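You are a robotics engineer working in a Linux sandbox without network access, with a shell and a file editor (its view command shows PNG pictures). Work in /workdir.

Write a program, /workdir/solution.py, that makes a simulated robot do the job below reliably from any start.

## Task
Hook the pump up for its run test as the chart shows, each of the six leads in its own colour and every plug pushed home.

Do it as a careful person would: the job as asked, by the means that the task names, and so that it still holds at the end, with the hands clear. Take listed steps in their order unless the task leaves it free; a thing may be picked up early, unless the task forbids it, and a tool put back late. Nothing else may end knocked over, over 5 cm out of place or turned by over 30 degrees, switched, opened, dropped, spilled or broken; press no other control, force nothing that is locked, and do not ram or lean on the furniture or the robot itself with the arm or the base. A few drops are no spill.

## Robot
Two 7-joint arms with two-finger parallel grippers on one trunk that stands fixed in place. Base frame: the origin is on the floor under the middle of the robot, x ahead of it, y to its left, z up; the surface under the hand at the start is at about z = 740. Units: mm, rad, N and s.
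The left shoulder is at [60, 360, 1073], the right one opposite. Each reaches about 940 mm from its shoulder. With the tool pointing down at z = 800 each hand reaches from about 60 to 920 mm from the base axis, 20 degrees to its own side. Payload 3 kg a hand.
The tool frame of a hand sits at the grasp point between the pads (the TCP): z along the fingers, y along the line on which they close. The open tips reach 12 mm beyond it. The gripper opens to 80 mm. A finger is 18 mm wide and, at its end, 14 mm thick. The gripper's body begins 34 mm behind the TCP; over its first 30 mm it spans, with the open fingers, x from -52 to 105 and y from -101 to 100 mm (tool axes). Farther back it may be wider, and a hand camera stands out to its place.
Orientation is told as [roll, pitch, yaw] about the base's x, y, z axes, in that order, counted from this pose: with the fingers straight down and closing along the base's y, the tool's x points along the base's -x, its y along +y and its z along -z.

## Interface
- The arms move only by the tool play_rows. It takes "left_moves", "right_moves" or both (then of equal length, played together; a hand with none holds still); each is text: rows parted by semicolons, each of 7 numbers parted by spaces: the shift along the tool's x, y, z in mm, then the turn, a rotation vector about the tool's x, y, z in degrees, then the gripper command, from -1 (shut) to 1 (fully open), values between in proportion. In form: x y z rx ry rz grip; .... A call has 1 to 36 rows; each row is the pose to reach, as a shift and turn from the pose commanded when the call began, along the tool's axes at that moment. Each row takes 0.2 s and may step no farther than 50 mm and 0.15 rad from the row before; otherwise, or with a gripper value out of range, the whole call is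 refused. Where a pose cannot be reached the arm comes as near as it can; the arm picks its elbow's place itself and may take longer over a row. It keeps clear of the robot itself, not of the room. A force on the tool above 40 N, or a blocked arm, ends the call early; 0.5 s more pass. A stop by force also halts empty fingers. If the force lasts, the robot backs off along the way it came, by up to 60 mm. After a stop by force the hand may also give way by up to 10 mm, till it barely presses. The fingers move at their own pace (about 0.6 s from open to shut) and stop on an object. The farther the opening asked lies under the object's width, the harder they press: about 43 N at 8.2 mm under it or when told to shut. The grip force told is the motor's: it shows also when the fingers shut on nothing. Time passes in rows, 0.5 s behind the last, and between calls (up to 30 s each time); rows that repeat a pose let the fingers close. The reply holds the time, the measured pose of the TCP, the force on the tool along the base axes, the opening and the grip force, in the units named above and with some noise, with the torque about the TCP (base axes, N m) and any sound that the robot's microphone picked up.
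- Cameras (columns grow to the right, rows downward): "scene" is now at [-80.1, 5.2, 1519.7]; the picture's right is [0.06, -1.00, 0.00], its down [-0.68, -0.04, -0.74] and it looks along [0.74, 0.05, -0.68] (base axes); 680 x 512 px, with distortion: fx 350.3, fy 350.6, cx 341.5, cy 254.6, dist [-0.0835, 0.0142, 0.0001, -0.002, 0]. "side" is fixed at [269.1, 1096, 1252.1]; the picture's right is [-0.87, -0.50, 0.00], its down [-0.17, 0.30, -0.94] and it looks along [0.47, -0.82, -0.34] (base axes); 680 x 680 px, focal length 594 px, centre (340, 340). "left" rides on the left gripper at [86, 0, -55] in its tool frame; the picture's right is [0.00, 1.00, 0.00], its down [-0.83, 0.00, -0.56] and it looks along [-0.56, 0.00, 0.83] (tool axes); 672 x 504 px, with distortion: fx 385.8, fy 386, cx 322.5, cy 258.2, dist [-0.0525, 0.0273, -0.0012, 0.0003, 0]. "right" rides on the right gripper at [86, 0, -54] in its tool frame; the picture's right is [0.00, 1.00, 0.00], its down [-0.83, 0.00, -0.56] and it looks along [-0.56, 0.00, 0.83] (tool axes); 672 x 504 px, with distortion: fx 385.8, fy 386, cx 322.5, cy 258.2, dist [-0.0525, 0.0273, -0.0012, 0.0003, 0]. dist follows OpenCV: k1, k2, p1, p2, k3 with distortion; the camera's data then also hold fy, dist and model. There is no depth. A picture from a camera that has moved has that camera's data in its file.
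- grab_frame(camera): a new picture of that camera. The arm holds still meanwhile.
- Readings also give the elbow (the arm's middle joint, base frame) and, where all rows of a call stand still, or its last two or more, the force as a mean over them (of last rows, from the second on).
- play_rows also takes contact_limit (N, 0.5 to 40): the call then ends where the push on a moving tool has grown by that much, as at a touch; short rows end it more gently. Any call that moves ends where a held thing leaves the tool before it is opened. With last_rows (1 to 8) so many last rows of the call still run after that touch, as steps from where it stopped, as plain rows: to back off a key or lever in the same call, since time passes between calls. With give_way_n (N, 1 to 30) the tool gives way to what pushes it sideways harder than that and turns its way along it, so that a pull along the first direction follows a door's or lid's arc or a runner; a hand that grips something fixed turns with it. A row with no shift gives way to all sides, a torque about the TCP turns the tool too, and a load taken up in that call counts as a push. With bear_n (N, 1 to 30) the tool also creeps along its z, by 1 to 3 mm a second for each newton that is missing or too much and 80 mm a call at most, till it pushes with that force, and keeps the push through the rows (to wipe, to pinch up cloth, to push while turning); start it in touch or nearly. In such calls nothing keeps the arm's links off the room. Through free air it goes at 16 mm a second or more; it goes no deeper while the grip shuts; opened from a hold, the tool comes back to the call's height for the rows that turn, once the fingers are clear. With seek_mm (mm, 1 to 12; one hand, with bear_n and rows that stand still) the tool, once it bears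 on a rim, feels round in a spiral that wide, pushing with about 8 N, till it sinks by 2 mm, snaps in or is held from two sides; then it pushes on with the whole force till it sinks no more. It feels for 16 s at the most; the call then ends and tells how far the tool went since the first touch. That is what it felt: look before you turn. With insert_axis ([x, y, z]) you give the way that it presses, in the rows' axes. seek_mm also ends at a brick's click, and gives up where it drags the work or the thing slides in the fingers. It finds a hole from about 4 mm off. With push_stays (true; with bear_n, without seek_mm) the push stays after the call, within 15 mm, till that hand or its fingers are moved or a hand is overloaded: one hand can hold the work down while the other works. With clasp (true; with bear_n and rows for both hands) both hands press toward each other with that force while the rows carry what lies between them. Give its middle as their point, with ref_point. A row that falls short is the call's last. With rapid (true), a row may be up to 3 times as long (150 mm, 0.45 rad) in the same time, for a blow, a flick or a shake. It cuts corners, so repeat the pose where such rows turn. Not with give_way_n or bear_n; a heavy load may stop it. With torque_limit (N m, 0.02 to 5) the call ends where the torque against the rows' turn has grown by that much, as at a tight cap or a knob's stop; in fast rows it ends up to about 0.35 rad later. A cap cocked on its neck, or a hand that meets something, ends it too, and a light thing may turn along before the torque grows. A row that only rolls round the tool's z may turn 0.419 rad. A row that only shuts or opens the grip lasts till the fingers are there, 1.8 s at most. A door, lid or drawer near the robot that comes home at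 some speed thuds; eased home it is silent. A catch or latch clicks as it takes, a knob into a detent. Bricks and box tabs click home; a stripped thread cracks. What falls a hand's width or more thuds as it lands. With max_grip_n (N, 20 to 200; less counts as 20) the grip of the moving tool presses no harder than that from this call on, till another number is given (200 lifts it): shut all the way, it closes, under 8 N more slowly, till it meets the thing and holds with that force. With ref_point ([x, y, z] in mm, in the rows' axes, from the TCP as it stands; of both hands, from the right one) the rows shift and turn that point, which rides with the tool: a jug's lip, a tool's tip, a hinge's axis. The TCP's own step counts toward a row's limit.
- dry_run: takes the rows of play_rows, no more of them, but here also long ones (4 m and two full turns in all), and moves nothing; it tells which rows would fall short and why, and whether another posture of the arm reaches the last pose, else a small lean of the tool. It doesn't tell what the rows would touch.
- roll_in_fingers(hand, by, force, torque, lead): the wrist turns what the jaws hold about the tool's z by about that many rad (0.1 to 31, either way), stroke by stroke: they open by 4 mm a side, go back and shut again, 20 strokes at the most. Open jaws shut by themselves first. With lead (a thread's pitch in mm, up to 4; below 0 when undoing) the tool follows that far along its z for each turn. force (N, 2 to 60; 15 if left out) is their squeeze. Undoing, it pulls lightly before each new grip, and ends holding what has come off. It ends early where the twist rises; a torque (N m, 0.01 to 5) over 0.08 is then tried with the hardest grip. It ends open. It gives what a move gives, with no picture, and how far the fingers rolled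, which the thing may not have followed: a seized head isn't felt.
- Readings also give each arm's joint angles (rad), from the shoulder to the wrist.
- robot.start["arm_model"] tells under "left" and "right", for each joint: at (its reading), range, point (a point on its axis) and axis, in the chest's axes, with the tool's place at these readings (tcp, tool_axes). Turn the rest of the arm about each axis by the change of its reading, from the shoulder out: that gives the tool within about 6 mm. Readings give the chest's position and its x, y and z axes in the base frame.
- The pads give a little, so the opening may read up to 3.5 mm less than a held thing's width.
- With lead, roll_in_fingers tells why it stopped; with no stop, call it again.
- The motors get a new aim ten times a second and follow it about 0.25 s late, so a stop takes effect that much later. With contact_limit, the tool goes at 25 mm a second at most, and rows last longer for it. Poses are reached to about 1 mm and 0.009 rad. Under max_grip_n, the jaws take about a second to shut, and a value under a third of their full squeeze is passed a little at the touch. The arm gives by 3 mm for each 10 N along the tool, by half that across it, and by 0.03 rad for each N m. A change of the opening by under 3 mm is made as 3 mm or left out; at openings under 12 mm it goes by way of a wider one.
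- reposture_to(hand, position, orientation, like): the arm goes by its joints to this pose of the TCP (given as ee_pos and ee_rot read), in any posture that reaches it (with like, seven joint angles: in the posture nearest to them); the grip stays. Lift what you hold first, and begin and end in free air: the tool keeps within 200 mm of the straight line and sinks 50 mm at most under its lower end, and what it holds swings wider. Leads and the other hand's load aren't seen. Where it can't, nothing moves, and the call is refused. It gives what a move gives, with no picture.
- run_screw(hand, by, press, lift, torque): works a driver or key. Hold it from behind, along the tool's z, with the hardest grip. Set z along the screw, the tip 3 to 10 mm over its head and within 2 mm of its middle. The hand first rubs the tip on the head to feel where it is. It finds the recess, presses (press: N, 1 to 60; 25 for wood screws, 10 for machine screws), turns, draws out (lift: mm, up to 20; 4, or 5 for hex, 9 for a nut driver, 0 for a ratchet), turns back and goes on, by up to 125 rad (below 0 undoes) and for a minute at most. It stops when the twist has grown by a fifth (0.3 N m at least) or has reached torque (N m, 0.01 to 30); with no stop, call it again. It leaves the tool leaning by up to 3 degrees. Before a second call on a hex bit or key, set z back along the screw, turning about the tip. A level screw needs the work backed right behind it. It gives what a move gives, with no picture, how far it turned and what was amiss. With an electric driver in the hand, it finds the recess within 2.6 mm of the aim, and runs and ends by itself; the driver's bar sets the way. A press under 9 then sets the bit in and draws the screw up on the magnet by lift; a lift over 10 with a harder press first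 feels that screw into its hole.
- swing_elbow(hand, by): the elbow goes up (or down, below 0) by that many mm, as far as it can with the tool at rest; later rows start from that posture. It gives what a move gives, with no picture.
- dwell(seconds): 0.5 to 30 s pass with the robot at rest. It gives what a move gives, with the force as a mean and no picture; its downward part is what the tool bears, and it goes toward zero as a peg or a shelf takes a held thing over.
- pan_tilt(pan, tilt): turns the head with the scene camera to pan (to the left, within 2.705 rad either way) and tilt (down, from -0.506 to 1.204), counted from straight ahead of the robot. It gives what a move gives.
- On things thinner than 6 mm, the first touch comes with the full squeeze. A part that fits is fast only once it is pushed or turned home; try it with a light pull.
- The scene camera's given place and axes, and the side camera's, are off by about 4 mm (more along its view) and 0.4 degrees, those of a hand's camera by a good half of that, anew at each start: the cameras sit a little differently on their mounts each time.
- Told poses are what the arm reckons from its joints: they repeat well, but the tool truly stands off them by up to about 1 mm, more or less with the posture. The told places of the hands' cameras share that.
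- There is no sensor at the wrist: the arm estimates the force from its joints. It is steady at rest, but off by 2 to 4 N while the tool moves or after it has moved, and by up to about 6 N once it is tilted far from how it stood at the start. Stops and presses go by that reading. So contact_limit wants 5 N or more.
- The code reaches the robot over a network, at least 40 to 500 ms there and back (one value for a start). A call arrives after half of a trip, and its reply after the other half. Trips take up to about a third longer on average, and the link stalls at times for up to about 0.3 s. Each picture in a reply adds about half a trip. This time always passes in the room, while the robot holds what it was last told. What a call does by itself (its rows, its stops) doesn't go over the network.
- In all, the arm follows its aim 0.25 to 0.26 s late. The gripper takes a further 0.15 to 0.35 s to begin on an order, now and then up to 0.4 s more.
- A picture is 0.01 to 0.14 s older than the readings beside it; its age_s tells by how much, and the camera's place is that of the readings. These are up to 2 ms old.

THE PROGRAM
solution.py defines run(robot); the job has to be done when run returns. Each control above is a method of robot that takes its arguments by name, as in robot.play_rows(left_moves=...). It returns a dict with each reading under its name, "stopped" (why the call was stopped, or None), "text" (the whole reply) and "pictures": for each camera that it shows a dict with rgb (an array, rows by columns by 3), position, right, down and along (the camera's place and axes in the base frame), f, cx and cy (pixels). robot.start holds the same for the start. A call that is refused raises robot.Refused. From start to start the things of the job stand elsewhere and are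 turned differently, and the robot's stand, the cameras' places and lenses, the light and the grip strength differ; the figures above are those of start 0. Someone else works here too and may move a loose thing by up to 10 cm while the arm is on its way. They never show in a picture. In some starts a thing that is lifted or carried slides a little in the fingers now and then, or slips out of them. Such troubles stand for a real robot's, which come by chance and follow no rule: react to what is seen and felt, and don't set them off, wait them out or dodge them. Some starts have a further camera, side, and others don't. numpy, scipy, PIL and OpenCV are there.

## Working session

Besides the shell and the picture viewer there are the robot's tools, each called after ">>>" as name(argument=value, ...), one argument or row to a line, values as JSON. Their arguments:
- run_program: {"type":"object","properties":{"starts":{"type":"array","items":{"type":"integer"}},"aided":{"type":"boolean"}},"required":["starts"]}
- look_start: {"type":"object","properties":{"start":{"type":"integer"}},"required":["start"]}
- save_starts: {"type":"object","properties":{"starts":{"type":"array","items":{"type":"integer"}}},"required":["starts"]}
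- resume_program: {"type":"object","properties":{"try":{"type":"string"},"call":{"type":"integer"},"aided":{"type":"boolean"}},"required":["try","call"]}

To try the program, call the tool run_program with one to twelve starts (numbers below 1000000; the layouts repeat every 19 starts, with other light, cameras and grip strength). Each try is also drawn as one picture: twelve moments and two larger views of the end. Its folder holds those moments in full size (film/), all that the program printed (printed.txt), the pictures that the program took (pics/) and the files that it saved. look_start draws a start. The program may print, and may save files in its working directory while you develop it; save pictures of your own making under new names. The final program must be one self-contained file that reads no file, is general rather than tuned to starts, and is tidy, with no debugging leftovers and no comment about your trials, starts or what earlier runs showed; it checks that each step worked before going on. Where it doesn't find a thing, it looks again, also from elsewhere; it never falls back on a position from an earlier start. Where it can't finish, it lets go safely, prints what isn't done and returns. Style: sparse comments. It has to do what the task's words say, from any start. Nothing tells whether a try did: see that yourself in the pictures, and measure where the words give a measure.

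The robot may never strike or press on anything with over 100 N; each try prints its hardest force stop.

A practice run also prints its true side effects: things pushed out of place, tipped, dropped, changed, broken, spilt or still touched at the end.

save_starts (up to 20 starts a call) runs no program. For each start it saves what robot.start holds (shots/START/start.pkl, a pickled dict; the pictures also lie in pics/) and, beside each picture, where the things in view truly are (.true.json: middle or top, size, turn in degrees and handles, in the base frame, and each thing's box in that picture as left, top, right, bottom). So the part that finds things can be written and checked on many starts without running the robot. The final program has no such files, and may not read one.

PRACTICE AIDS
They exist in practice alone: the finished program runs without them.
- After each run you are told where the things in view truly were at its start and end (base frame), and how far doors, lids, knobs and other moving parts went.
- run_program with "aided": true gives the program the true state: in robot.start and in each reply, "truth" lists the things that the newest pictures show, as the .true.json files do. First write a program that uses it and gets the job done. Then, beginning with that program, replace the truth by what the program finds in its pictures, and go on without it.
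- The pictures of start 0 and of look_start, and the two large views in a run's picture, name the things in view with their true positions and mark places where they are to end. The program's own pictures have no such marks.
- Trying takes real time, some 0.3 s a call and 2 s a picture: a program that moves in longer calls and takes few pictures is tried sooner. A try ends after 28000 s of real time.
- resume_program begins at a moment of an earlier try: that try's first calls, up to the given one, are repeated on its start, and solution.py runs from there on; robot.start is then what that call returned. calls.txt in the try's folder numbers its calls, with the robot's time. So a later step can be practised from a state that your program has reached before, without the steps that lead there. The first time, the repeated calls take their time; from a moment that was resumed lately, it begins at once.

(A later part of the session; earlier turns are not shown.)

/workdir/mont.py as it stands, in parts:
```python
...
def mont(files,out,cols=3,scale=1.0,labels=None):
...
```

View /workdir/v/h.png

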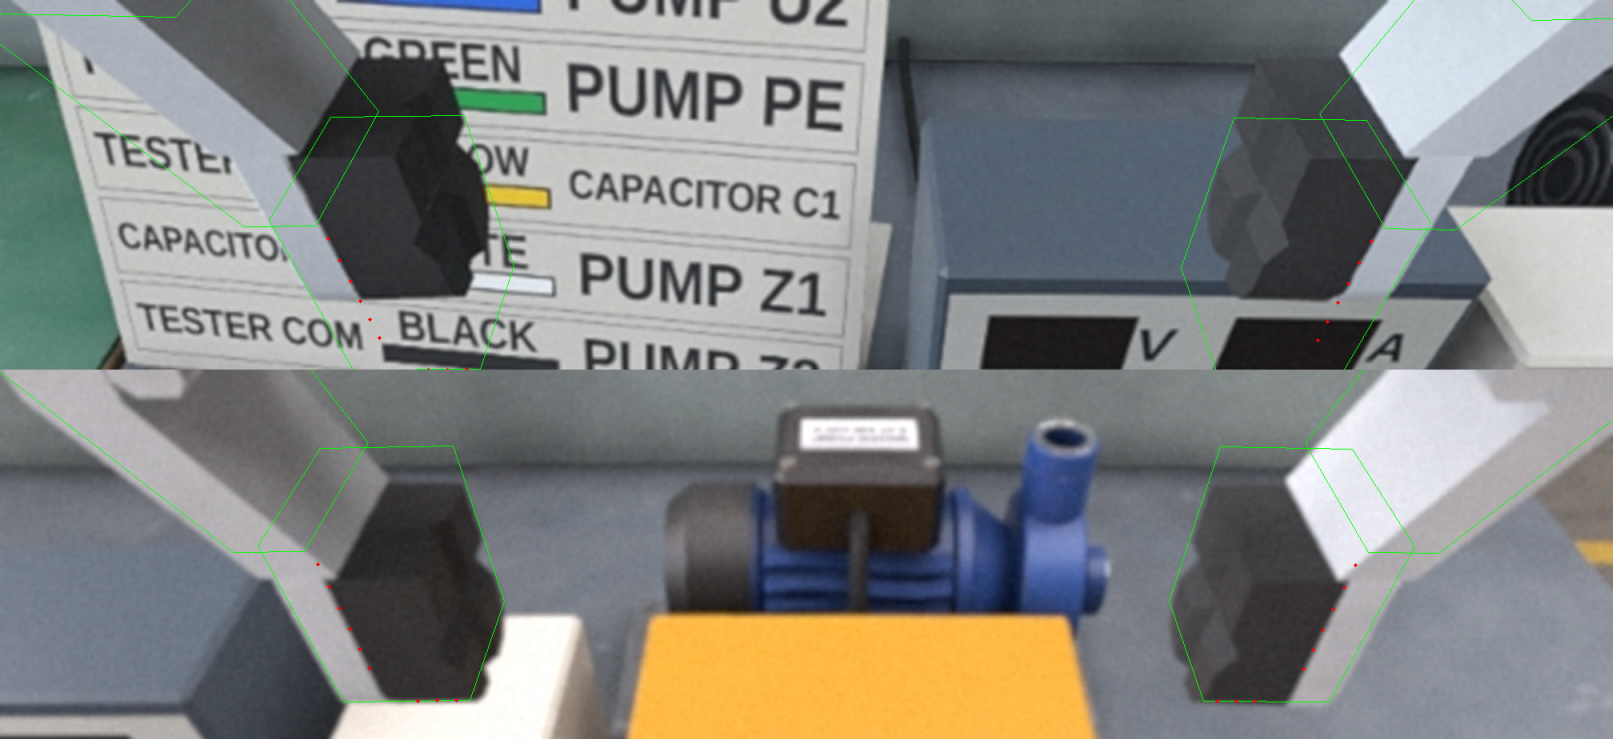

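```bash
cd /workdir; ls -la; ls src runs
```

```text
total 80
drwxr-xr-x  8 agent agent 4096 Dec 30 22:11 .
drwxr-xr-x 22 root  root  4096 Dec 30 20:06 ..
-rw-r--r--  1 agent agent 1067 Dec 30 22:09 chk.py
-rw-r--r--  1 agent agent 1722 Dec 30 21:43 dv.py
-rw-r--r--  1 agent agent  946 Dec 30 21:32 e1.py
-rw-r--r--  1 agent agent 1178 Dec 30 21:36 e2.py
-rw-r--r--  1 agent agent  961 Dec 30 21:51 e3.py
-rw-r--r--  1 agent agent 1803 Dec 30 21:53 e4.py
-rw-r--r--  1 agent agent  991 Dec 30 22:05 e5.py
-rw-r--r--  1 agent agent 2630 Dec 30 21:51 lib0.py
-rw-r--r--  1 agent agent  625 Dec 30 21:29 mont.py
drwxr-xr-x  2 agent agent 4096 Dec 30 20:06 pics
drwxr-xr-x  7 agent agent 4096 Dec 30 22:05 runs
drwxr-xr-x 21 agent agent 4096 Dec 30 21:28 shots
-rw-r--r--  1 agent agent 3621 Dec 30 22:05 solution.py
drwxr-xr-x  2 agent agent 4096 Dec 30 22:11 src
drwxr-xr-x  3 agent agent 4096 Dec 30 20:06 start0
-rw-r--r--  1 agent agent 1415 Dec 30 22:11 t_pad.py
drwxr-xr-x  2 agent agent 4096 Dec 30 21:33 v
runs:
002_start0
003_start0
004_start0
005_start0
006_start0

src:
a_base.py
b_fit.py
```

```bash
cd /workdir; cat src/a_base.py; cat src/b_fit.py
```

```text
"""Hook the pump up for its run test: six leads, twelve plugs, as the chart shows."""
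import re
from collections import namedtuple

import cv2
import numpy as np
from scipy import ndimage
from scipy.spatial.transform import Rotation

CHART = {
    "red": ("tester L", "pump U1"),
    "blue": ("tester N", "pump U2"),
    "green": ("tester PE", "pump PE"),
    "yellow": ("tester AUX", "capacitor C1"),
    "white": ("capacitor C2", "pump Z1"),
    "black": ("tester COM", "pump Z2"),
}
COLOURS = list(CHART)
HANDS = {"left": 1, "right": -1}

# The rig's frame: on the bench under the middle of the socket row, x into the boxes, y to the left.
SOCKETS = {
    "tester AUX": 266, "tester COM": 228, "tester L": 190, "tester N": 152, "tester PE": 114,
    "capacitor C1": 19, "capacitor C2": -19,
    "pump U1": -114, "pump U2": -152, "pump Z1": -190, "pump Z2": -228, "pump PE": -266,
}
SOCKET_Z, SOCKET_RADIUS = 42.0, 9.0
BOXES = ((87, 293, 142), (-51, 51, 107), (-293, -87, 107))  # y from, y to, height

# A plug's frame: in the middle of its hexagonal body, x toward the pin.
BODY_HALF, BODY_RADIUS, BODY_FLAT = 14.0, 6.9, 6.0
PIN_TIP, PIN_RADIUS = 30.0, 2.0
BOOT_END, BOOT_RADIUS = -22.0, 3.5
CORD_RADIUS, CORD_LENGTH = 2.0, 510.0

# The hand, in tool axes.
PAD_HALF, PAD_TIP, PAD_TOP, PAD_THICK, FINGER_THICK = 9.0, 12.0, -6.5, 9.3, 14.0
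TOOL_DOWN = np.diag([-1.0, 1.0, -1.0])
UP = np.array([0.0, 0.0, 1.0])


def vec(*values):
    return np.array(values, float)


def unit(v):
    return v / (np.linalg.norm(v, axis=-1, keepdims=True) + 1e-9)


def heading(direction):
    return np.degrees(np.arctan2(direction[1], direction[0]))


def toward(degrees):
    return vec(np.cos(np.radians(degrees)), np.sin(np.radians(degrees)), 0)


def wrap(degrees):
    return (degrees + 180) % 360 - 180


def turned(yaw=0.0, pitch=0.0, roll=0.0):
    """Axes whose x has this heading and rises by pitch (degrees)."""
    return Rotation.from_euler("xyz", [roll, -pitch, yaw], degrees=True).as_matrix()


def tool_axes(yaw, pitch):
    """The hand with its camera behind and its fingers slanting ahead by pitch."""
    return turned(yaw, pitch) @ TOOL_DOWN


class Pose(namedtuple("Pose", "p R")):
    def at(self, local):
        return np.asarray(local, float) @ self.R.T + self.p

    def local(self, points):
        return (np.asarray(points, float) - self.p) @ self.R

    def then(self, other):
        return Pose(self.at(other.p), self.R @ other.R)

    def inverse(self):
        return Pose(-self.p @ self.R, self.R.T)

    def moved(self, shift):
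        return Pose(self.p + shift, self.R)

    def nudged(self, step):
        """Shifted by step[:3] and turned by step[3:], along its own axes."""
        return Pose(self.at(step[:3]), self.R @ Rotation.from_rotvec(step[3:]).as_matrix())

    def swung(self, centre, rotvec):
        R = Rotation.from_rotvec(rotvec).as_matrix()
        return Pose(centre + R @ (self.p - centre), R @ self.R)


# ---------------------------------------------------------------- pictures and model fitting

def sample(image, uv):
    uv = np.asarray(uv, np.float32)
    return cv2.remap(image, uv[..., 0], uv[..., 1], cv2.INTER_LINEAR, borderMode=cv2.BORDER_REPLICATE)


def disc(diameter):
    return cv2.getStructuringElement(cv2.MORPH_ELLIPSE, (diameter, diameter))


def cuboid(x, y, z):
    return np.array([(a, b, c) for a in x for b in y for c in z], float)


def finger_parts(gap):
    """The convex parts of both fingers, as corner points in tool axes."""
    parts = []
    for side in (1, -1):
        tip = cuboid((-PAD_HALF, PAD_HALF), (0, FINGER_THICK), (PAD_TOP, PAD_TIP))
        shank = np.vstack([cuboid((-10, 10), (PAD_THICK, 16), (PAD_TOP,)), cuboid((-11, 11), (17, 27), (-25,))])
        root = cuboid((-11, 11), (11, 27), (-37, -25))
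        parts += [(part + (0, gap / 2, 0)) * (1, side, 1) for part in (tip, shank, root)]
    return parts


class View:
    """A hand camera's picture, with the tool pose and finger gap at which it was taken."""

    def __init__(self, picture, tool, gap, mount_error):
        self.rgb = picture["rgb"].astype(np.float32)
        self.size = vec(*self.rgb.shape[1::-1])
        self.axes = np.array([picture["right"], picture["down"], picture["along"]], float)
        self.eye = np.asarray(picture["position"], float) + tool.R @ mount_error
        self.focal = vec(picture["f"], picture.get("fy", picture["f"]))
        self.centre = vec(picture["cx"], picture["cy"])
        self.dist = np.asarray(picture.get("dist", np.zeros(5)), float)
        self.tool, self.gap = tool, gap
        self.features = {}

    def project(self, points):
        c = (np.asarray(points, float) - self.eye) @ self.axes.T
        depth = np.maximum(c[..., 2], 1.0)
        x, y = np.clip(c[..., 0] / depth, -1.6, 1.6), np.clip(c[..., 1] / depth, -1.6, 1.6)
        k1, k2, p1, p2, k3 = self.dist
        r = x * x + y * y
        s = 1 + r * (k1 + r * (k2 + r * k3))
        bent = [x * s + 2 * p1 * x * y + p2 * (r + 2 * x * x), y * s + p1 * (r + 2 * y * y) + 2 * p2 * x * y]
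        return np.stack(bent, -1) * self.focal + self.centre

    def on_level(self, uv, z):
        K = np.array([[self.focal[0], 0, self.centre[0]], [0, self.focal[1], self.centre[1]], [0, 0, 1]])
        x, y = cv2.undistortPoints(np.array([[uv]], float), K, self.dist).ravel()
        ray = vec(x, y, 1) @ self.axes
        return self.eye + ray * (z - self.eye[2]) / min(ray[2], -1e-3)

    def shows(self, uv, border=3):
        return np.all((uv > border) & (uv < self.size - 1 - border), axis=-1)

    def fingers(self):
        return [self.project(self.tool.at(part)) for part in finger_parts(self.gap)]

    def feature(self, name):
        """A picture that is high where things have this colour."""
        if name not in self.features:
            r, g, b = cv2.split(cv2.GaussianBlur(self.rgb, (0, 0), 0.6))
            total = (r + g + b) / 3 + 15
            self.features[name] = {
                "red": lambda: (r - np.maximum(g, b)) / total,
                "blue": lambda: (b - np.maximum(r, g)) / total * 1.5,
                "green": lambda: (g - np.maximum(r, b)) / total * 2,
                "yellow": lambda: (np.minimum(r, 1.3 * g) - b) / total,
                "white": lambda: np.log(np.minimum(np.minimum(r, g), b) + 15) * 1.3,
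                "black": lambda: -np.log(np.maximum(np.maximum(r, g), b) + 15) * 1.6,
            }[name]().astype(np.float32)
        return self.features[name]


# Short straight edges in a model's frame, each with a point on its inner side and the colour there.
Edges = namedtuple("Edges", "start end inner colour")


def edges_along(corners, inner, colour, piece=4.0):
    points = [corners[0]]
    for a, b in zip(corners, corners[1:]):
        points += list(np.linspace(a, b, 1 + max(1, round(np.linalg.norm(b - a) / piece)))[1:])
    points = np.array(points)
    n = len(points) - 1
    return Edges(points[:-1], points[1:], np.tile(inner, (n, 1)), np.full(n, colour, object))


def joined(groups):
    return Edges(*(np.concatenate(parts) for parts in zip(*groups)))


def silhouette(view, pose, corners, colour, piece=4.0):
    order = cv2.convexHull(view.project(pose.at(corners)).astype(np.float32), returnPoints=False).ravel()
    return edges_along(corners[np.append(order, order[0])], corners.mean(0), colour, piece)


def unhidden(view, pose, edges, covers, margin=2.0):
    """The edges that lie in the picture and clear of these convex picture regions."""
    uv = view.project(pose.at((edges.start + edges.end) / 2))
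    keep = view.shows(uv)
    for cover in covers:
        hull = cv2.convexHull(cover.astype(np.float32))
        keep &= np.array([cv2.pointPolygonTest(hull, (u, v), True) < -margin for u, v in uv.tolist()], bool)
    return Edges(*(part[keep] for part in edges))


def measure_edges(view, pose, edges, reach):
    """Where the picture has each edge: its place, its outward normal and its strength."""
    a, b, inner = (view.project(pose.at(part)) for part in edges[:3])
    middle = view.project(pose.at((edges.start + edges.end) / 2))
    normal = unit((b - a)[:, ::-1] * (1, -1))
    normal *= np.where(np.sum(normal * (middle - inner), 1) < 0, -1, 1)[:, None]
    offsets = np.arange(-reach - 1.5, reach + 1.6, 0.5)
    profile = np.zeros((len(a), len(offsets)))
    for colour in set(edges.colour):
        chosen = edges.colour == colour
        for t in (-0.3, -0.1, 0.1, 0.3):
            uv = (middle + t * (b - a))[chosen, None] + offsets[:, None] * normal[chosen, None]
            profile[chosen] += sample(view.feature(colour), uv) / 4
    drop, offsets = profile[:, :-4] - profile[:, 4:], offsets[2:-2]
    rows = np.arange(len(a))
    best = 1 + np.argmax((drop * (1 - 0.3 * (offsets / reach) ** 2))[:, 1:-1], 1)
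    before, peak, after = (drop[rows, best + k] for k in (-1, 0, 1))
    fine = np.clip((before - after) / np.minimum(2 * (before - 2 * peak + after), -1e-6), -1, 1)
    strength = np.where((peak >= 0.9 * before) & (peak >= 0.9 * after), np.clip((peak - 0.03) / 0.15, 0, 1), 0)
    return middle + (offsets[best] + 0.5 * fine)[:, None] * normal, normal, strength


def align(views, outline, pose, spread, reaches):
    """Fits a model's pose to the pictures' edges; returns it and the share of edges that agree.

    outline(view, pose) gives the visible edges; spread is how far (mm, degrees) the pose may be off.
    """
    spread = np.append(spread[:3], np.radians(spread[3:]))
    start, step, share = pose, np.zeros(6), 0.0
    for reach in reaches:
        pose, found = start.nudged(step), []
        for view in views:
            edges = outline(view, pose)
            if len(edges.start):
                found.append((view, (edges.start + edges.end) / 2, *measure_edges(view, pose, edges, reach)))
        if not found:
            return pose, 0.0

        def misses(trial):
            moved = start.nudged(trial)
            return np.concatenate([np.sum((v.project(moved.at(m)) - uv) * n, 1) for v, m, uv, n, _ in found])

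        strength = np.concatenate([f[4] for f in found])
        miss = misses(step)
        J = np.stack([(misses(step + 0.01 * e) - miss) / 0.01 for e in np.diag(spread)], 1)
        for scale in (reach, reach / 2, max(reach / 4, 0.6), max(reach / 5, 0.6)):
            weight = strength / (1 + (miss / scale) ** 2) ** 2 / 0.6 ** 2
            change = np.linalg.solve(J.T @ (J * weight[:, None]) + np.eye(6), -J.T @ (weight * miss) - step / spread)
            step = step + change * spread
            miss = misses(step)
        share = float(np.mean((strength > 0.2) & (np.abs(miss) < 1.3)))
    return start.nudged(step), share


def pad_outline(view, pose):
    groups = []
    for side in (1, -1):
        near, far = side * (view.gap / 2 + 1.5), side * (view.gap / 2 + PAD_THICK)
        inner = vec(PAD_HALF, (near + far) / 2, 3)
        for ends in (((far, PAD_TOP + 2), (far, PAD_TIP - 2)), ((near, PAD_TIP), (far - 1.5 * side, PAD_TIP))):
            groups.append(edges_along(np.array([(PAD_HALF, y, z) for y, z in ends]), inner, "black", 2.5))
    return joined(groups)


def ring(x, radius, count=12, centre=(0.0, 0.0)):
    angle = np.arange(count) * 2 * np.pi / count
    return np.stack([np.full(count, float(x)), centre[0] + radius * np.cos(angle), centre[1] + radius * np.sin(angle)], 1)


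def socket_edges(name):
    corners = ring(0, SOCKET_RADIUS / np.cos(np.pi / 16), 16, (SOCKETS[name], SOCKET_Z))
    return edges_along(np.vstack([corners, corners[:1]]), corners.mean(0), "black")


def socket_spots(view, z):
    """Places at height z where the picture shows a dark disc of a socket's size."""
    dark = view.feature("black")
    mask = (cv2.morphologyEx(dark, cv2.MORPH_TOPHAT, disc(41)) > 0.75).astype(np.uint8)
    spots = []
    for contour in cv2.findContours(mask, cv2.RETR_LIST, cv2.CHAIN_APPROX_NONE)[0]:
        area = cv2.contourArea(contour)
        if area < 30 or area < 0.85 * cv2.contourArea(cv2.convexHull(contour)):
            continue
        spot = view.on_level(contour.mean((0, 1)), z)
        expected = cv2.contourArea(view.project(spot + ring(0, SOCKET_RADIUS)).astype(np.float32))
        if 0.6 * expected < area < 1.6 * expected:
            spots.append(spot)
    return spots


def find_rig(views, bench_z):
    """The rig's pose from the pattern of its sockets, or None."""
    spots = np.array([s for view in views for s in socket_spots(view, bench_z + SOCKET_Z)]).reshape(-1, 3)
    row = vec(*SOCKETS.values())
    best, rig = 6.5, None
    for a in spots:
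        for b in spots:
            if np.linalg.norm(a - b) < 100 or abs(wrap(heading(a - b) - 90)) > 35:
                continue
            axes = turned(heading(a - b) - 90)
            local = (spots - a) @ axes
            for y in row:
                miss = np.hypot(local[:, :1], local[:, 1:2] + y - row).min(0)
                score = np.sum(np.maximum(1 - (miss / 11) ** 2, 0))
                if score > best:
                    best, rig = score, Pose(a - axes @ vec(0, y, SOCKET_Z), axes)
    return rig


def fit_rig(views, rig, names, spread, reaches, covers=()):
    edges = joined([socket_edges(name) for name in names])
    return align(views, lambda view, pose: unhidden(view, pose, edges, view.fingers() + list(covers), 3),
                 rig, spread, reaches)
```

```bash
cd /workdir; cat lib0.py; cat dv.py; cat t_pad.py; cat mont.py
```

```text
import time, pickle
import numpy as np, cv2
from scipy.spatial.transform import Rotation as Rot
R0 = np.diag([-1., 1, -1])
def rot_of(rpy): return Rot.from_euler('xyz', rpy).as_matrix() @ R0
def ori(yaw, pitch=0, roll=0):
    "degrees; pitch>0 points the fingers toward the side away from the camera"
    return Rot.from_euler('xyz', [roll, -pitch, yaw], degrees=True).as_matrix() @ R0
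class Bot:
    def __init__(s, robot):
        s.r = robot; s.last = robot.start; s.grip = {h: robot.start[h+'_finger_gap'] for h in ('left','right')}; s.n=0; s.log=[]
    def pose(s, h): return np.array(s.last[h+'_ee_pos'], float), rot_of(s.last[h+'_ee_rot'])
    def call(s, name, **kw):
        t=time.time()
        r = getattr(s.r, name)(**kw)
        if 'left_ee_pos' in r: s.last = r
        s.log.append((name,kw,{k:v for k,v in r.items() if k!='pictures'}))
        extra=[l for l in r['text'].split('\n') if not l.startswith(('left','right','chest','head','time_s','taken','stops so','stopped'))]
        if extra or r.get('stopped'): print('#',len(s.log),name,(r.get('stopped') or '')[:90],extra)
        return r
    def rows(s, h, way, step=45, turn=0.14):
        p0, Ra = s.pose(h); p, R = p0, Ra; out = []
        for w in way:
            q = p if w[0] is None else np.array(w[0], float); Q = R if w[1] is None else w[1]
            if len(w) > 2: s.grip[h] = w[2]
            rv = Rot.from_matrix(R.T @ Q).as_rotvec()
            n = max(1, int(np.ceil(max(np.linalg.norm(q-p)/step, np.linalg.norm(rv)/turn))))
            for k in range(1, n+1):
                pk = p+(q-p)*k/n; Rk = R @ Rot.from_rotvec(rv*k/n).as_matrix()
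                out.append((pk,Rk,s.grip[h]))
            p, R = q, Q
        return out
    def text(s,h,rows):
        p0,Ra=s.pose(h)
        return '; '.join(' '.join('%.3f'%v for v in [*(Ra.T@(p-p0)), *Rot.from_matrix(Ra.T@R).as_rotvec(degrees=True), g/40-1]) for p,R,g in rows)
    def go(s, left=None, right=None, step=45, turn=0.14, **kw):
        R = {h: s.rows(h, w, step, turn) for h, w in (('left', left), ('right', right)) if w}
        n = max(map(len, R.values()))
        for h in R: R[h] += [R[h][-1]]*(n-len(R[h]))
        for a in range(0, n, 36):
            r = s.call('play_rows', **{h+'_moves': s.text(h,R[h][a:a+36]) for h in R}, **kw)
            if r['stopped']: break
        for h in R: print('   ',h[0], r[h+'_ee_pos'], r[h+'_ee_rot'], 'F',r[h+'_force'],'T',r[h+'_torque'], 'gap',r[h+'_finger_gap'])
        return r
    def snap(s, cam, tag):
        r = s.call('grab_frame', camera=cam)
        pickle.dump(r, open(f'{tag}.pkl','wb'))
        return r['pictures'][cam]
import pickle,cv2,numpy as np
from mont import mont
def P(f):
    return list(pickle.load(open(f,'rb'))['pictures'].values())[0]
def proj(p,X):
    X=np.asarray(X,float); d=X-p['position']
    x=d@p['right']/(d@p['along']); y=d@p['down']/(d@p['along'])
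    k1,k2,p1,p2,k3=p.get('dist',np.zeros(5)); r=x*x+y*y; s=1+k1*r+k2*r*r+k3*r**3
    return np.stack([p['cx']+p['f']*(x*s+2*p1*x*y+p2*(r+2*x*x)), p['cy']+p.get('fy',p['f'])*(y*s+p1*(r+2*y*y)+2*p2*x*y)],-1)
def rect(p,o,u,v,w,h,res,grid=10):
    a,b=np.meshgrid(np.arange(int(w/res))*res,np.arange(int(h/res))*res)
    X=np.array(o)+a[...,None]*np.array(u)+b[...,None]*np.array(v)
    m=proj(p,X).astype(np.float32)
    im=cv2.remap(np.ascontiguousarray(p['rgb'][...,::-1]),m[...,0],m[...,1],cv2.INTER_CUBIC)
    if grid:
        o2=im.copy()
        for k in np.arange(0,w,grid): cv2.line(o2,(int(k/res),0),(int(k/res),10000),(0,255,255),1)
        for k in np.arange(0,h,grid): cv2.line(o2,(0,int(k/res)),(10000,int(k/res)),(0,255,255),1)
        im=cv2.addWeighted(im,.75,o2,.25,0)
    return im
def ray(p,uv):
    K=np.array([[p['f'],0,p['cx']],[0,p.get('fy',p['f']),p['cy']],[0,0,1]])
    n=cv2.undistortPoints(np.array(uv,float).reshape(-1,1,2),K,np.array(p.get('dist',np.zeros(5)),float)).reshape(-1,2)
    d=n[:,:1]*p['right']+n[:,1:]*p['down']+p['along']
    return d/np.linalg.norm(d,axis=1,keepdims=True)
def tri(obs):
    A=np.zeros((3,3));b=np.zeros(3)
    for p,uv in obs:
        d=ray(p,uv)[0];M=np.eye(3)-np.outer(d,d);A+=M;b+=M@p['position']
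    return np.linalg.solve(A,b)
def L(f):
    k,p=list(pickle.load(open(f,'rb'))['pictures'].items())[0]
    im=p['rgb'][...,::-1]
    return np.ascontiguousarray(im[::-1,::-1] if k in('left','right') else im)
exec(open('src/a_base.py').read()+open('src/b_fit.py').read())
import pickle
from mont import mont
def tool(s,h): return Pose(vec(*s[h+'_ee_pos']),Rotation.from_euler('xyz',s[h+'_ee_rot']).as_matrix()@TOOL_DOWN)
E=[];M=[];ims=[]
for i in range(19):
    s=pickle.load(open(f'shots/{i}/start.pkl','rb')); vs=[];o=[]
    for h in HANDS:
        T=tool(s,h); p=s['pictures'][h]; M.append([*T.local(p['position']),*(T.R.T@p['along'])])
        v=View(p,T,80,np.zeros(3))
        q,sh=align([v],pad_outline,T,vec(3,3,3,.01,.01,.01),(20,10,4,2))
        e=-T.local(q.p); E.append(e); o+=[e.round(1),round(sh,2)]
        v=View(p,T,80,e); vs.append(v)
        if i<2:
            im=cv2.resize(p['rgb'][...,::-1],None,fx=3,fy=3,interpolation=cv2.INTER_CUBIC)
            for f in v.fingers(): cv2.polylines(im,[cv2.convexHull(((f+.5)*3-.5).round().astype(np.int32))],True,(0,255,0))
            ed=pad_outline(v,T)
            for a in v.project(T.at(ed.start)): cv2.circle(im,tuple(((a+.5)*3-.5).round().astype(int)),2,(0,0,255),-1)
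            ims.append(im[1050:][::-1,::-1])
    rig=find_rig(vs,740)
    rr=[fit_rig([v],rig,SOCKETS,vec(5,5,5,.01,.01,.5),(8,4,2)) for v in vs]
    print(i,*o,rig.p.round(),*[(r[0].p.round(1).tolist(),round(float(heading(r[0].R[:,0])),2),round(r[1],2)) for r in rr])
print(np.mean(E,0),np.median(E,0),np.std(E,0)); print(np.mean(M,0),np.std(M,0))
mont(ims[:2],'v/h.png',cols=1,scale=.8)
import sys,cv2,numpy as np
def mont(files,out,cols=3,scale=1.0,labels=None):
    ims=[cv2.imread(f) if isinstance(f,str) else f for f in files]
    h=max(i.shape[0] for i in ims);w=max(i.shape[1] for i in ims)
    rows=(len(ims)+cols-1)//cols
    M=np.zeros((rows*h,cols*w,3),np.uint8)
    for k,i in enumerate(ims):
        i=i.copy()
        if labels: cv2.putText(i,str(labels[k]),(5,20),0,0.7,(0,255,255),2)
        M[k//cols*h:k//cols*h+i.shape[0],k%cols*w:k%cols*w+i.shape[1]]=i
    if scale!=1: M=cv2.resize(M,None,fx=scale,fy=scale,interpolation=cv2.INTER_AREA if scale<1 else cv2.INTER_CUBIC)
    cv2.imwrite(out,M)
```

View /workdir/start0/pics/000_scene.png

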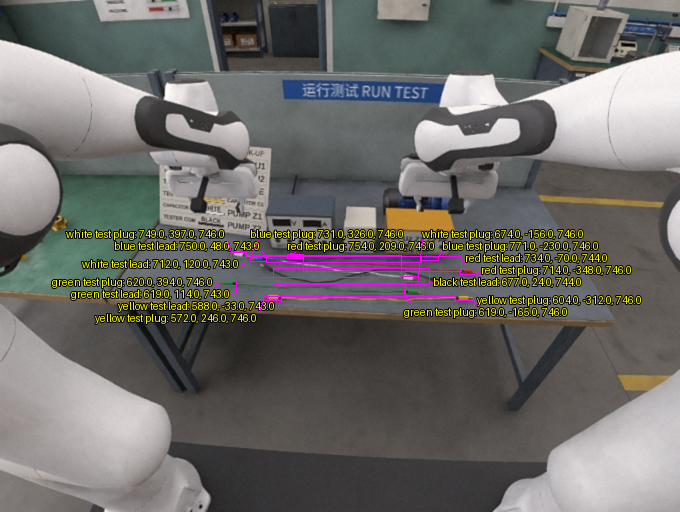

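```bash
cd /workdir; python3 -c "
import pickle,numpy as np,cv2
from mont import mont
ims=[]
for i in (0,4,11):
    s=pickle.load(open(f'shots/{i}/start.pkl','rb'))
    for h in ('left','right'):
        ims.append(np.ascontiguousarray(s['pictures'][h]['rgb'][::-1,::-1,::-1]))
mont(ims,'v/h.png',cols=2)
"; cat e3.py e4.py e5.py; ls runs/006_start0 runs/003_start0; cat runs/003_start0/calls.txt | head -50
```

```text
def A(*a): return np.array(a,float)
def run(robot):
    b=Bot(robot); b.grip['right']=0
    p,R=b.pose('right'); print(p)
    R=ori(0,30)
    b.go(right=[(A(748,-265,790),R)])
    fw=R.T@A(1,0,0); tip=R.T@A(37,0,-9.6)
    kw=dict(bear_n=15,insert_axis=list(fw),ref_point=list(tip))
    def rows(angs):
        return '; '.join('0 0 0 0 %.2f 0 -1'%a for a in angs)
    for angs in ([0]*3,[1,2,2],[1,2,2],[1,2,2],[0]*4):
        r=b.call('play_rows',right_moves=rows(angs),**kw); print(angs,r['right_ee_pos'],r['right_ee_rot'],r['right_force'],r['right_torque'])
    b.snap('right','a0'); b.snap('left','a1')
    kw['bear_n']=28
    for angs in ([0]*4,[0]*4):
        r=b.call('play_rows',right_moves=rows(angs),**kw); print(angs,r['right_ee_pos'],r['right_ee_rot'],r['right_force'],r['right_torque'])
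    b.go(right=[(None,None,22)]); b.snap('right','a2')
    p,_=b.pose('right')
    b.go(right=[(p+A(-15,0,30),None)]); b.snap('right','a3'); b.snap('left','a4')
def A(*a): return np.array(a,float)
def run(robot):
    b=Bot(robot)
    def survey(t):
        b.go(left=[([600,230,1050],ori(0,-10))],right=[([600,-230,1050],ori(0,-10))]); b.snap('left',t+'l'); b.snap('right',t+'r')
    # hook behind the red left plug (754,209)
    R=ori(0,28)
    h=A(760,165,756.5)
    b.go(left=[(h+A(-30,0,120),R,0),(h+A(0,0,30),R),(h+A(0,0,5),R)])
    b.go(left=[(h+A(0,0,-3),R)],step=1,contact_limit=5); b.snap('left','a0')
    p,_=b.pose('left'); p[2]+=0.5
    b.go(left=[(p+A(-110,0,0),R)],step=10); b.snap('left','a1')
    b.go(left=[(p+A(-106,0,3),R),(p+A(-106,0,100),R)])
    survey('b')
    # press on the blue right plug (771,-226) and drag
    R=ori(20,32)
    tipl=A(9,54,12)
    for s in (1,-1):
        t=A(9,54*s,12)
        if (R@t)[0]>0: tipl=t
    R=Rot.from_rotvec(np.radians(3)*A(0,1,0)).as_matrix()@R
    h=A(768,-226,752)-R@A(9,np.sign(tipl[1])*50,12)
    print(h)
    b.go(right=[(h+A(-30,0,120),R,80),(h+A(0,0,30),R),(h+A(0,0,5),R)]); b.snap('right','a2')
    b.go(right=[(h+A(0,0,-5),R)],step=1,contact_limit=5); b.snap('right','a3')
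    p,_=b.pose('right'); p[2]-=1
    b.go(right=[(p+A(-30,0,0),R)],step=4); b.snap('right','a4')
    b.go(right=[(p+A(-30,0,100),R)])
    survey('c')
    # pinch the green cord and lay it down again
    R=ori(90,0); g=A(619,320,753)
    b.go(left=[(g+A(0,0,40),R,24),(g+A(0,0,4),R)]); b.snap('left','a5')
    b.go(left=[(g+A(0,0,-5),R)],step=1,contact_limit=5)
    p,_=b.pose('left'); p[2]+=0.5
    b.go(left=[(p,R),(p,R,0)])
    b.go(left=[(p+A(0,0,50),R)],right=[([600,50,850],ori(50,20))]); b.snap('right','a6')
    b.go(left=[(p+A(0,0,120),R)]); b.snap('right','a7'); b.snap('side','a8')
    b.go(left=[(p+A(-50,40,100),R),(p+A(-50,0,3),R),(None,None,20)],step=20)
    b.go(left=[(p+A(-50,0,100),R)])
    survey('d')
def A(*a): return np.array(a,float)
def run(robot):
    b=Bot(robot)
    for k,(h,c,yaw,s,z,to) in enumerate([('right',A(770.7,-226,746),3,-5,15.3,A(645,-260,746)),('left',A(754,205,746),-1,-2,15.3,A(640,200,746)),('left',A(620,390,746),0,2,14.0,A(620,420,746)),('right',A(714.3,-344,746),-5,2,16.3,A(690,-380,746))]):
        R=ori(yaw,31); g=c-R@A(s,0,z); print('plug',k,g)
        b.go(**{h:[(g+A(-30,0,100),R,37),(g+A(0,0,25),R),(g+A(0,0,4),R)]})
        b.go(**{h:[(g,R)]},step=1,contact_limit=5); b.snap(h,f'a{k}')
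        b.go(**{h:[(None,None,0)]},max_grip_n=25); b.snap(h,f'b{k}')
        t=g+to-c
        b.go(**{h:[(g+A(0,0,30),R),(t+A(0,0,40),R)]},step=20)
        r=b.call('dwell',seconds=3); print(r[h+'_finger_gap']); b.snap(h,f'c{k}')
        b.go(**{h:[(t+A(0,0,1),R),(None,None,36)]},step=20)
        b.go(**{h:[(t+A(0,0,150),R)]})
    r=b.call('dry_run',right_moves='0 400 0 0 0 0 1; 0 700 0 0 0 0 1; 0 0 0 0 0 170 1; 0 0 0 0 0 -170 1'); print({k:v for k,v in r.items()})
runs/003_start0:
a0.pkl
a1.pkl
a10.pkl
a11.pkl
a2.pkl
a3.pkl
a4.pkl
a5.pkl
a6.pkl
a7.pkl
a8.pkl
a9.pkl
calls.txt
film
film.png
pics
printed.txt
solution.py

runs/006_start0:
a0.pkl
a1.pkl
a2.pkl
a3.pkl
b0.pkl
b1.pkl
b2.pkl
b3.pkl
c0.pkl
c1.pkl
c2.pkl
c3.pkl
calls.txt
film
film.png
pics
printed.txt
solution.py
1 3.5 s play_rows
2 3.9 s grab_frame
3 5.3 s play_rows
4 7.4 s play_rows
5 8.9 s dwell
6 10.2 s play_rows
7 10.7 s grab_frame
8 12.4 s play_rows
9 12.8 s grab_frame
10 17.2 s play_rows
11 17.6 s grab_frame
12 18.3 s grab_frame
13 19.9 s play_rows
14 20.4 s grab_frame
15 21.0 s grab_frame
16 22.4 s play_rows
17 23.5 s play_rows
18 24.6 s play_rows
19 25.8 s play_rows
20 27.1 s play_rows
21 28.3 s play_rows
22 29.6 s play_rows
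23 30.8 s play_rows
24 32.2 s play_rows
25 35.6 s play_rows
26 36.1 s grab_frame
27 36.7 s grab_frame
28 38.9 s play_rows
29 39.4 s grab_frame
30 40.8 s play_rows
31 41.2 s grab_frame
32 41.9 s grab_frame
```

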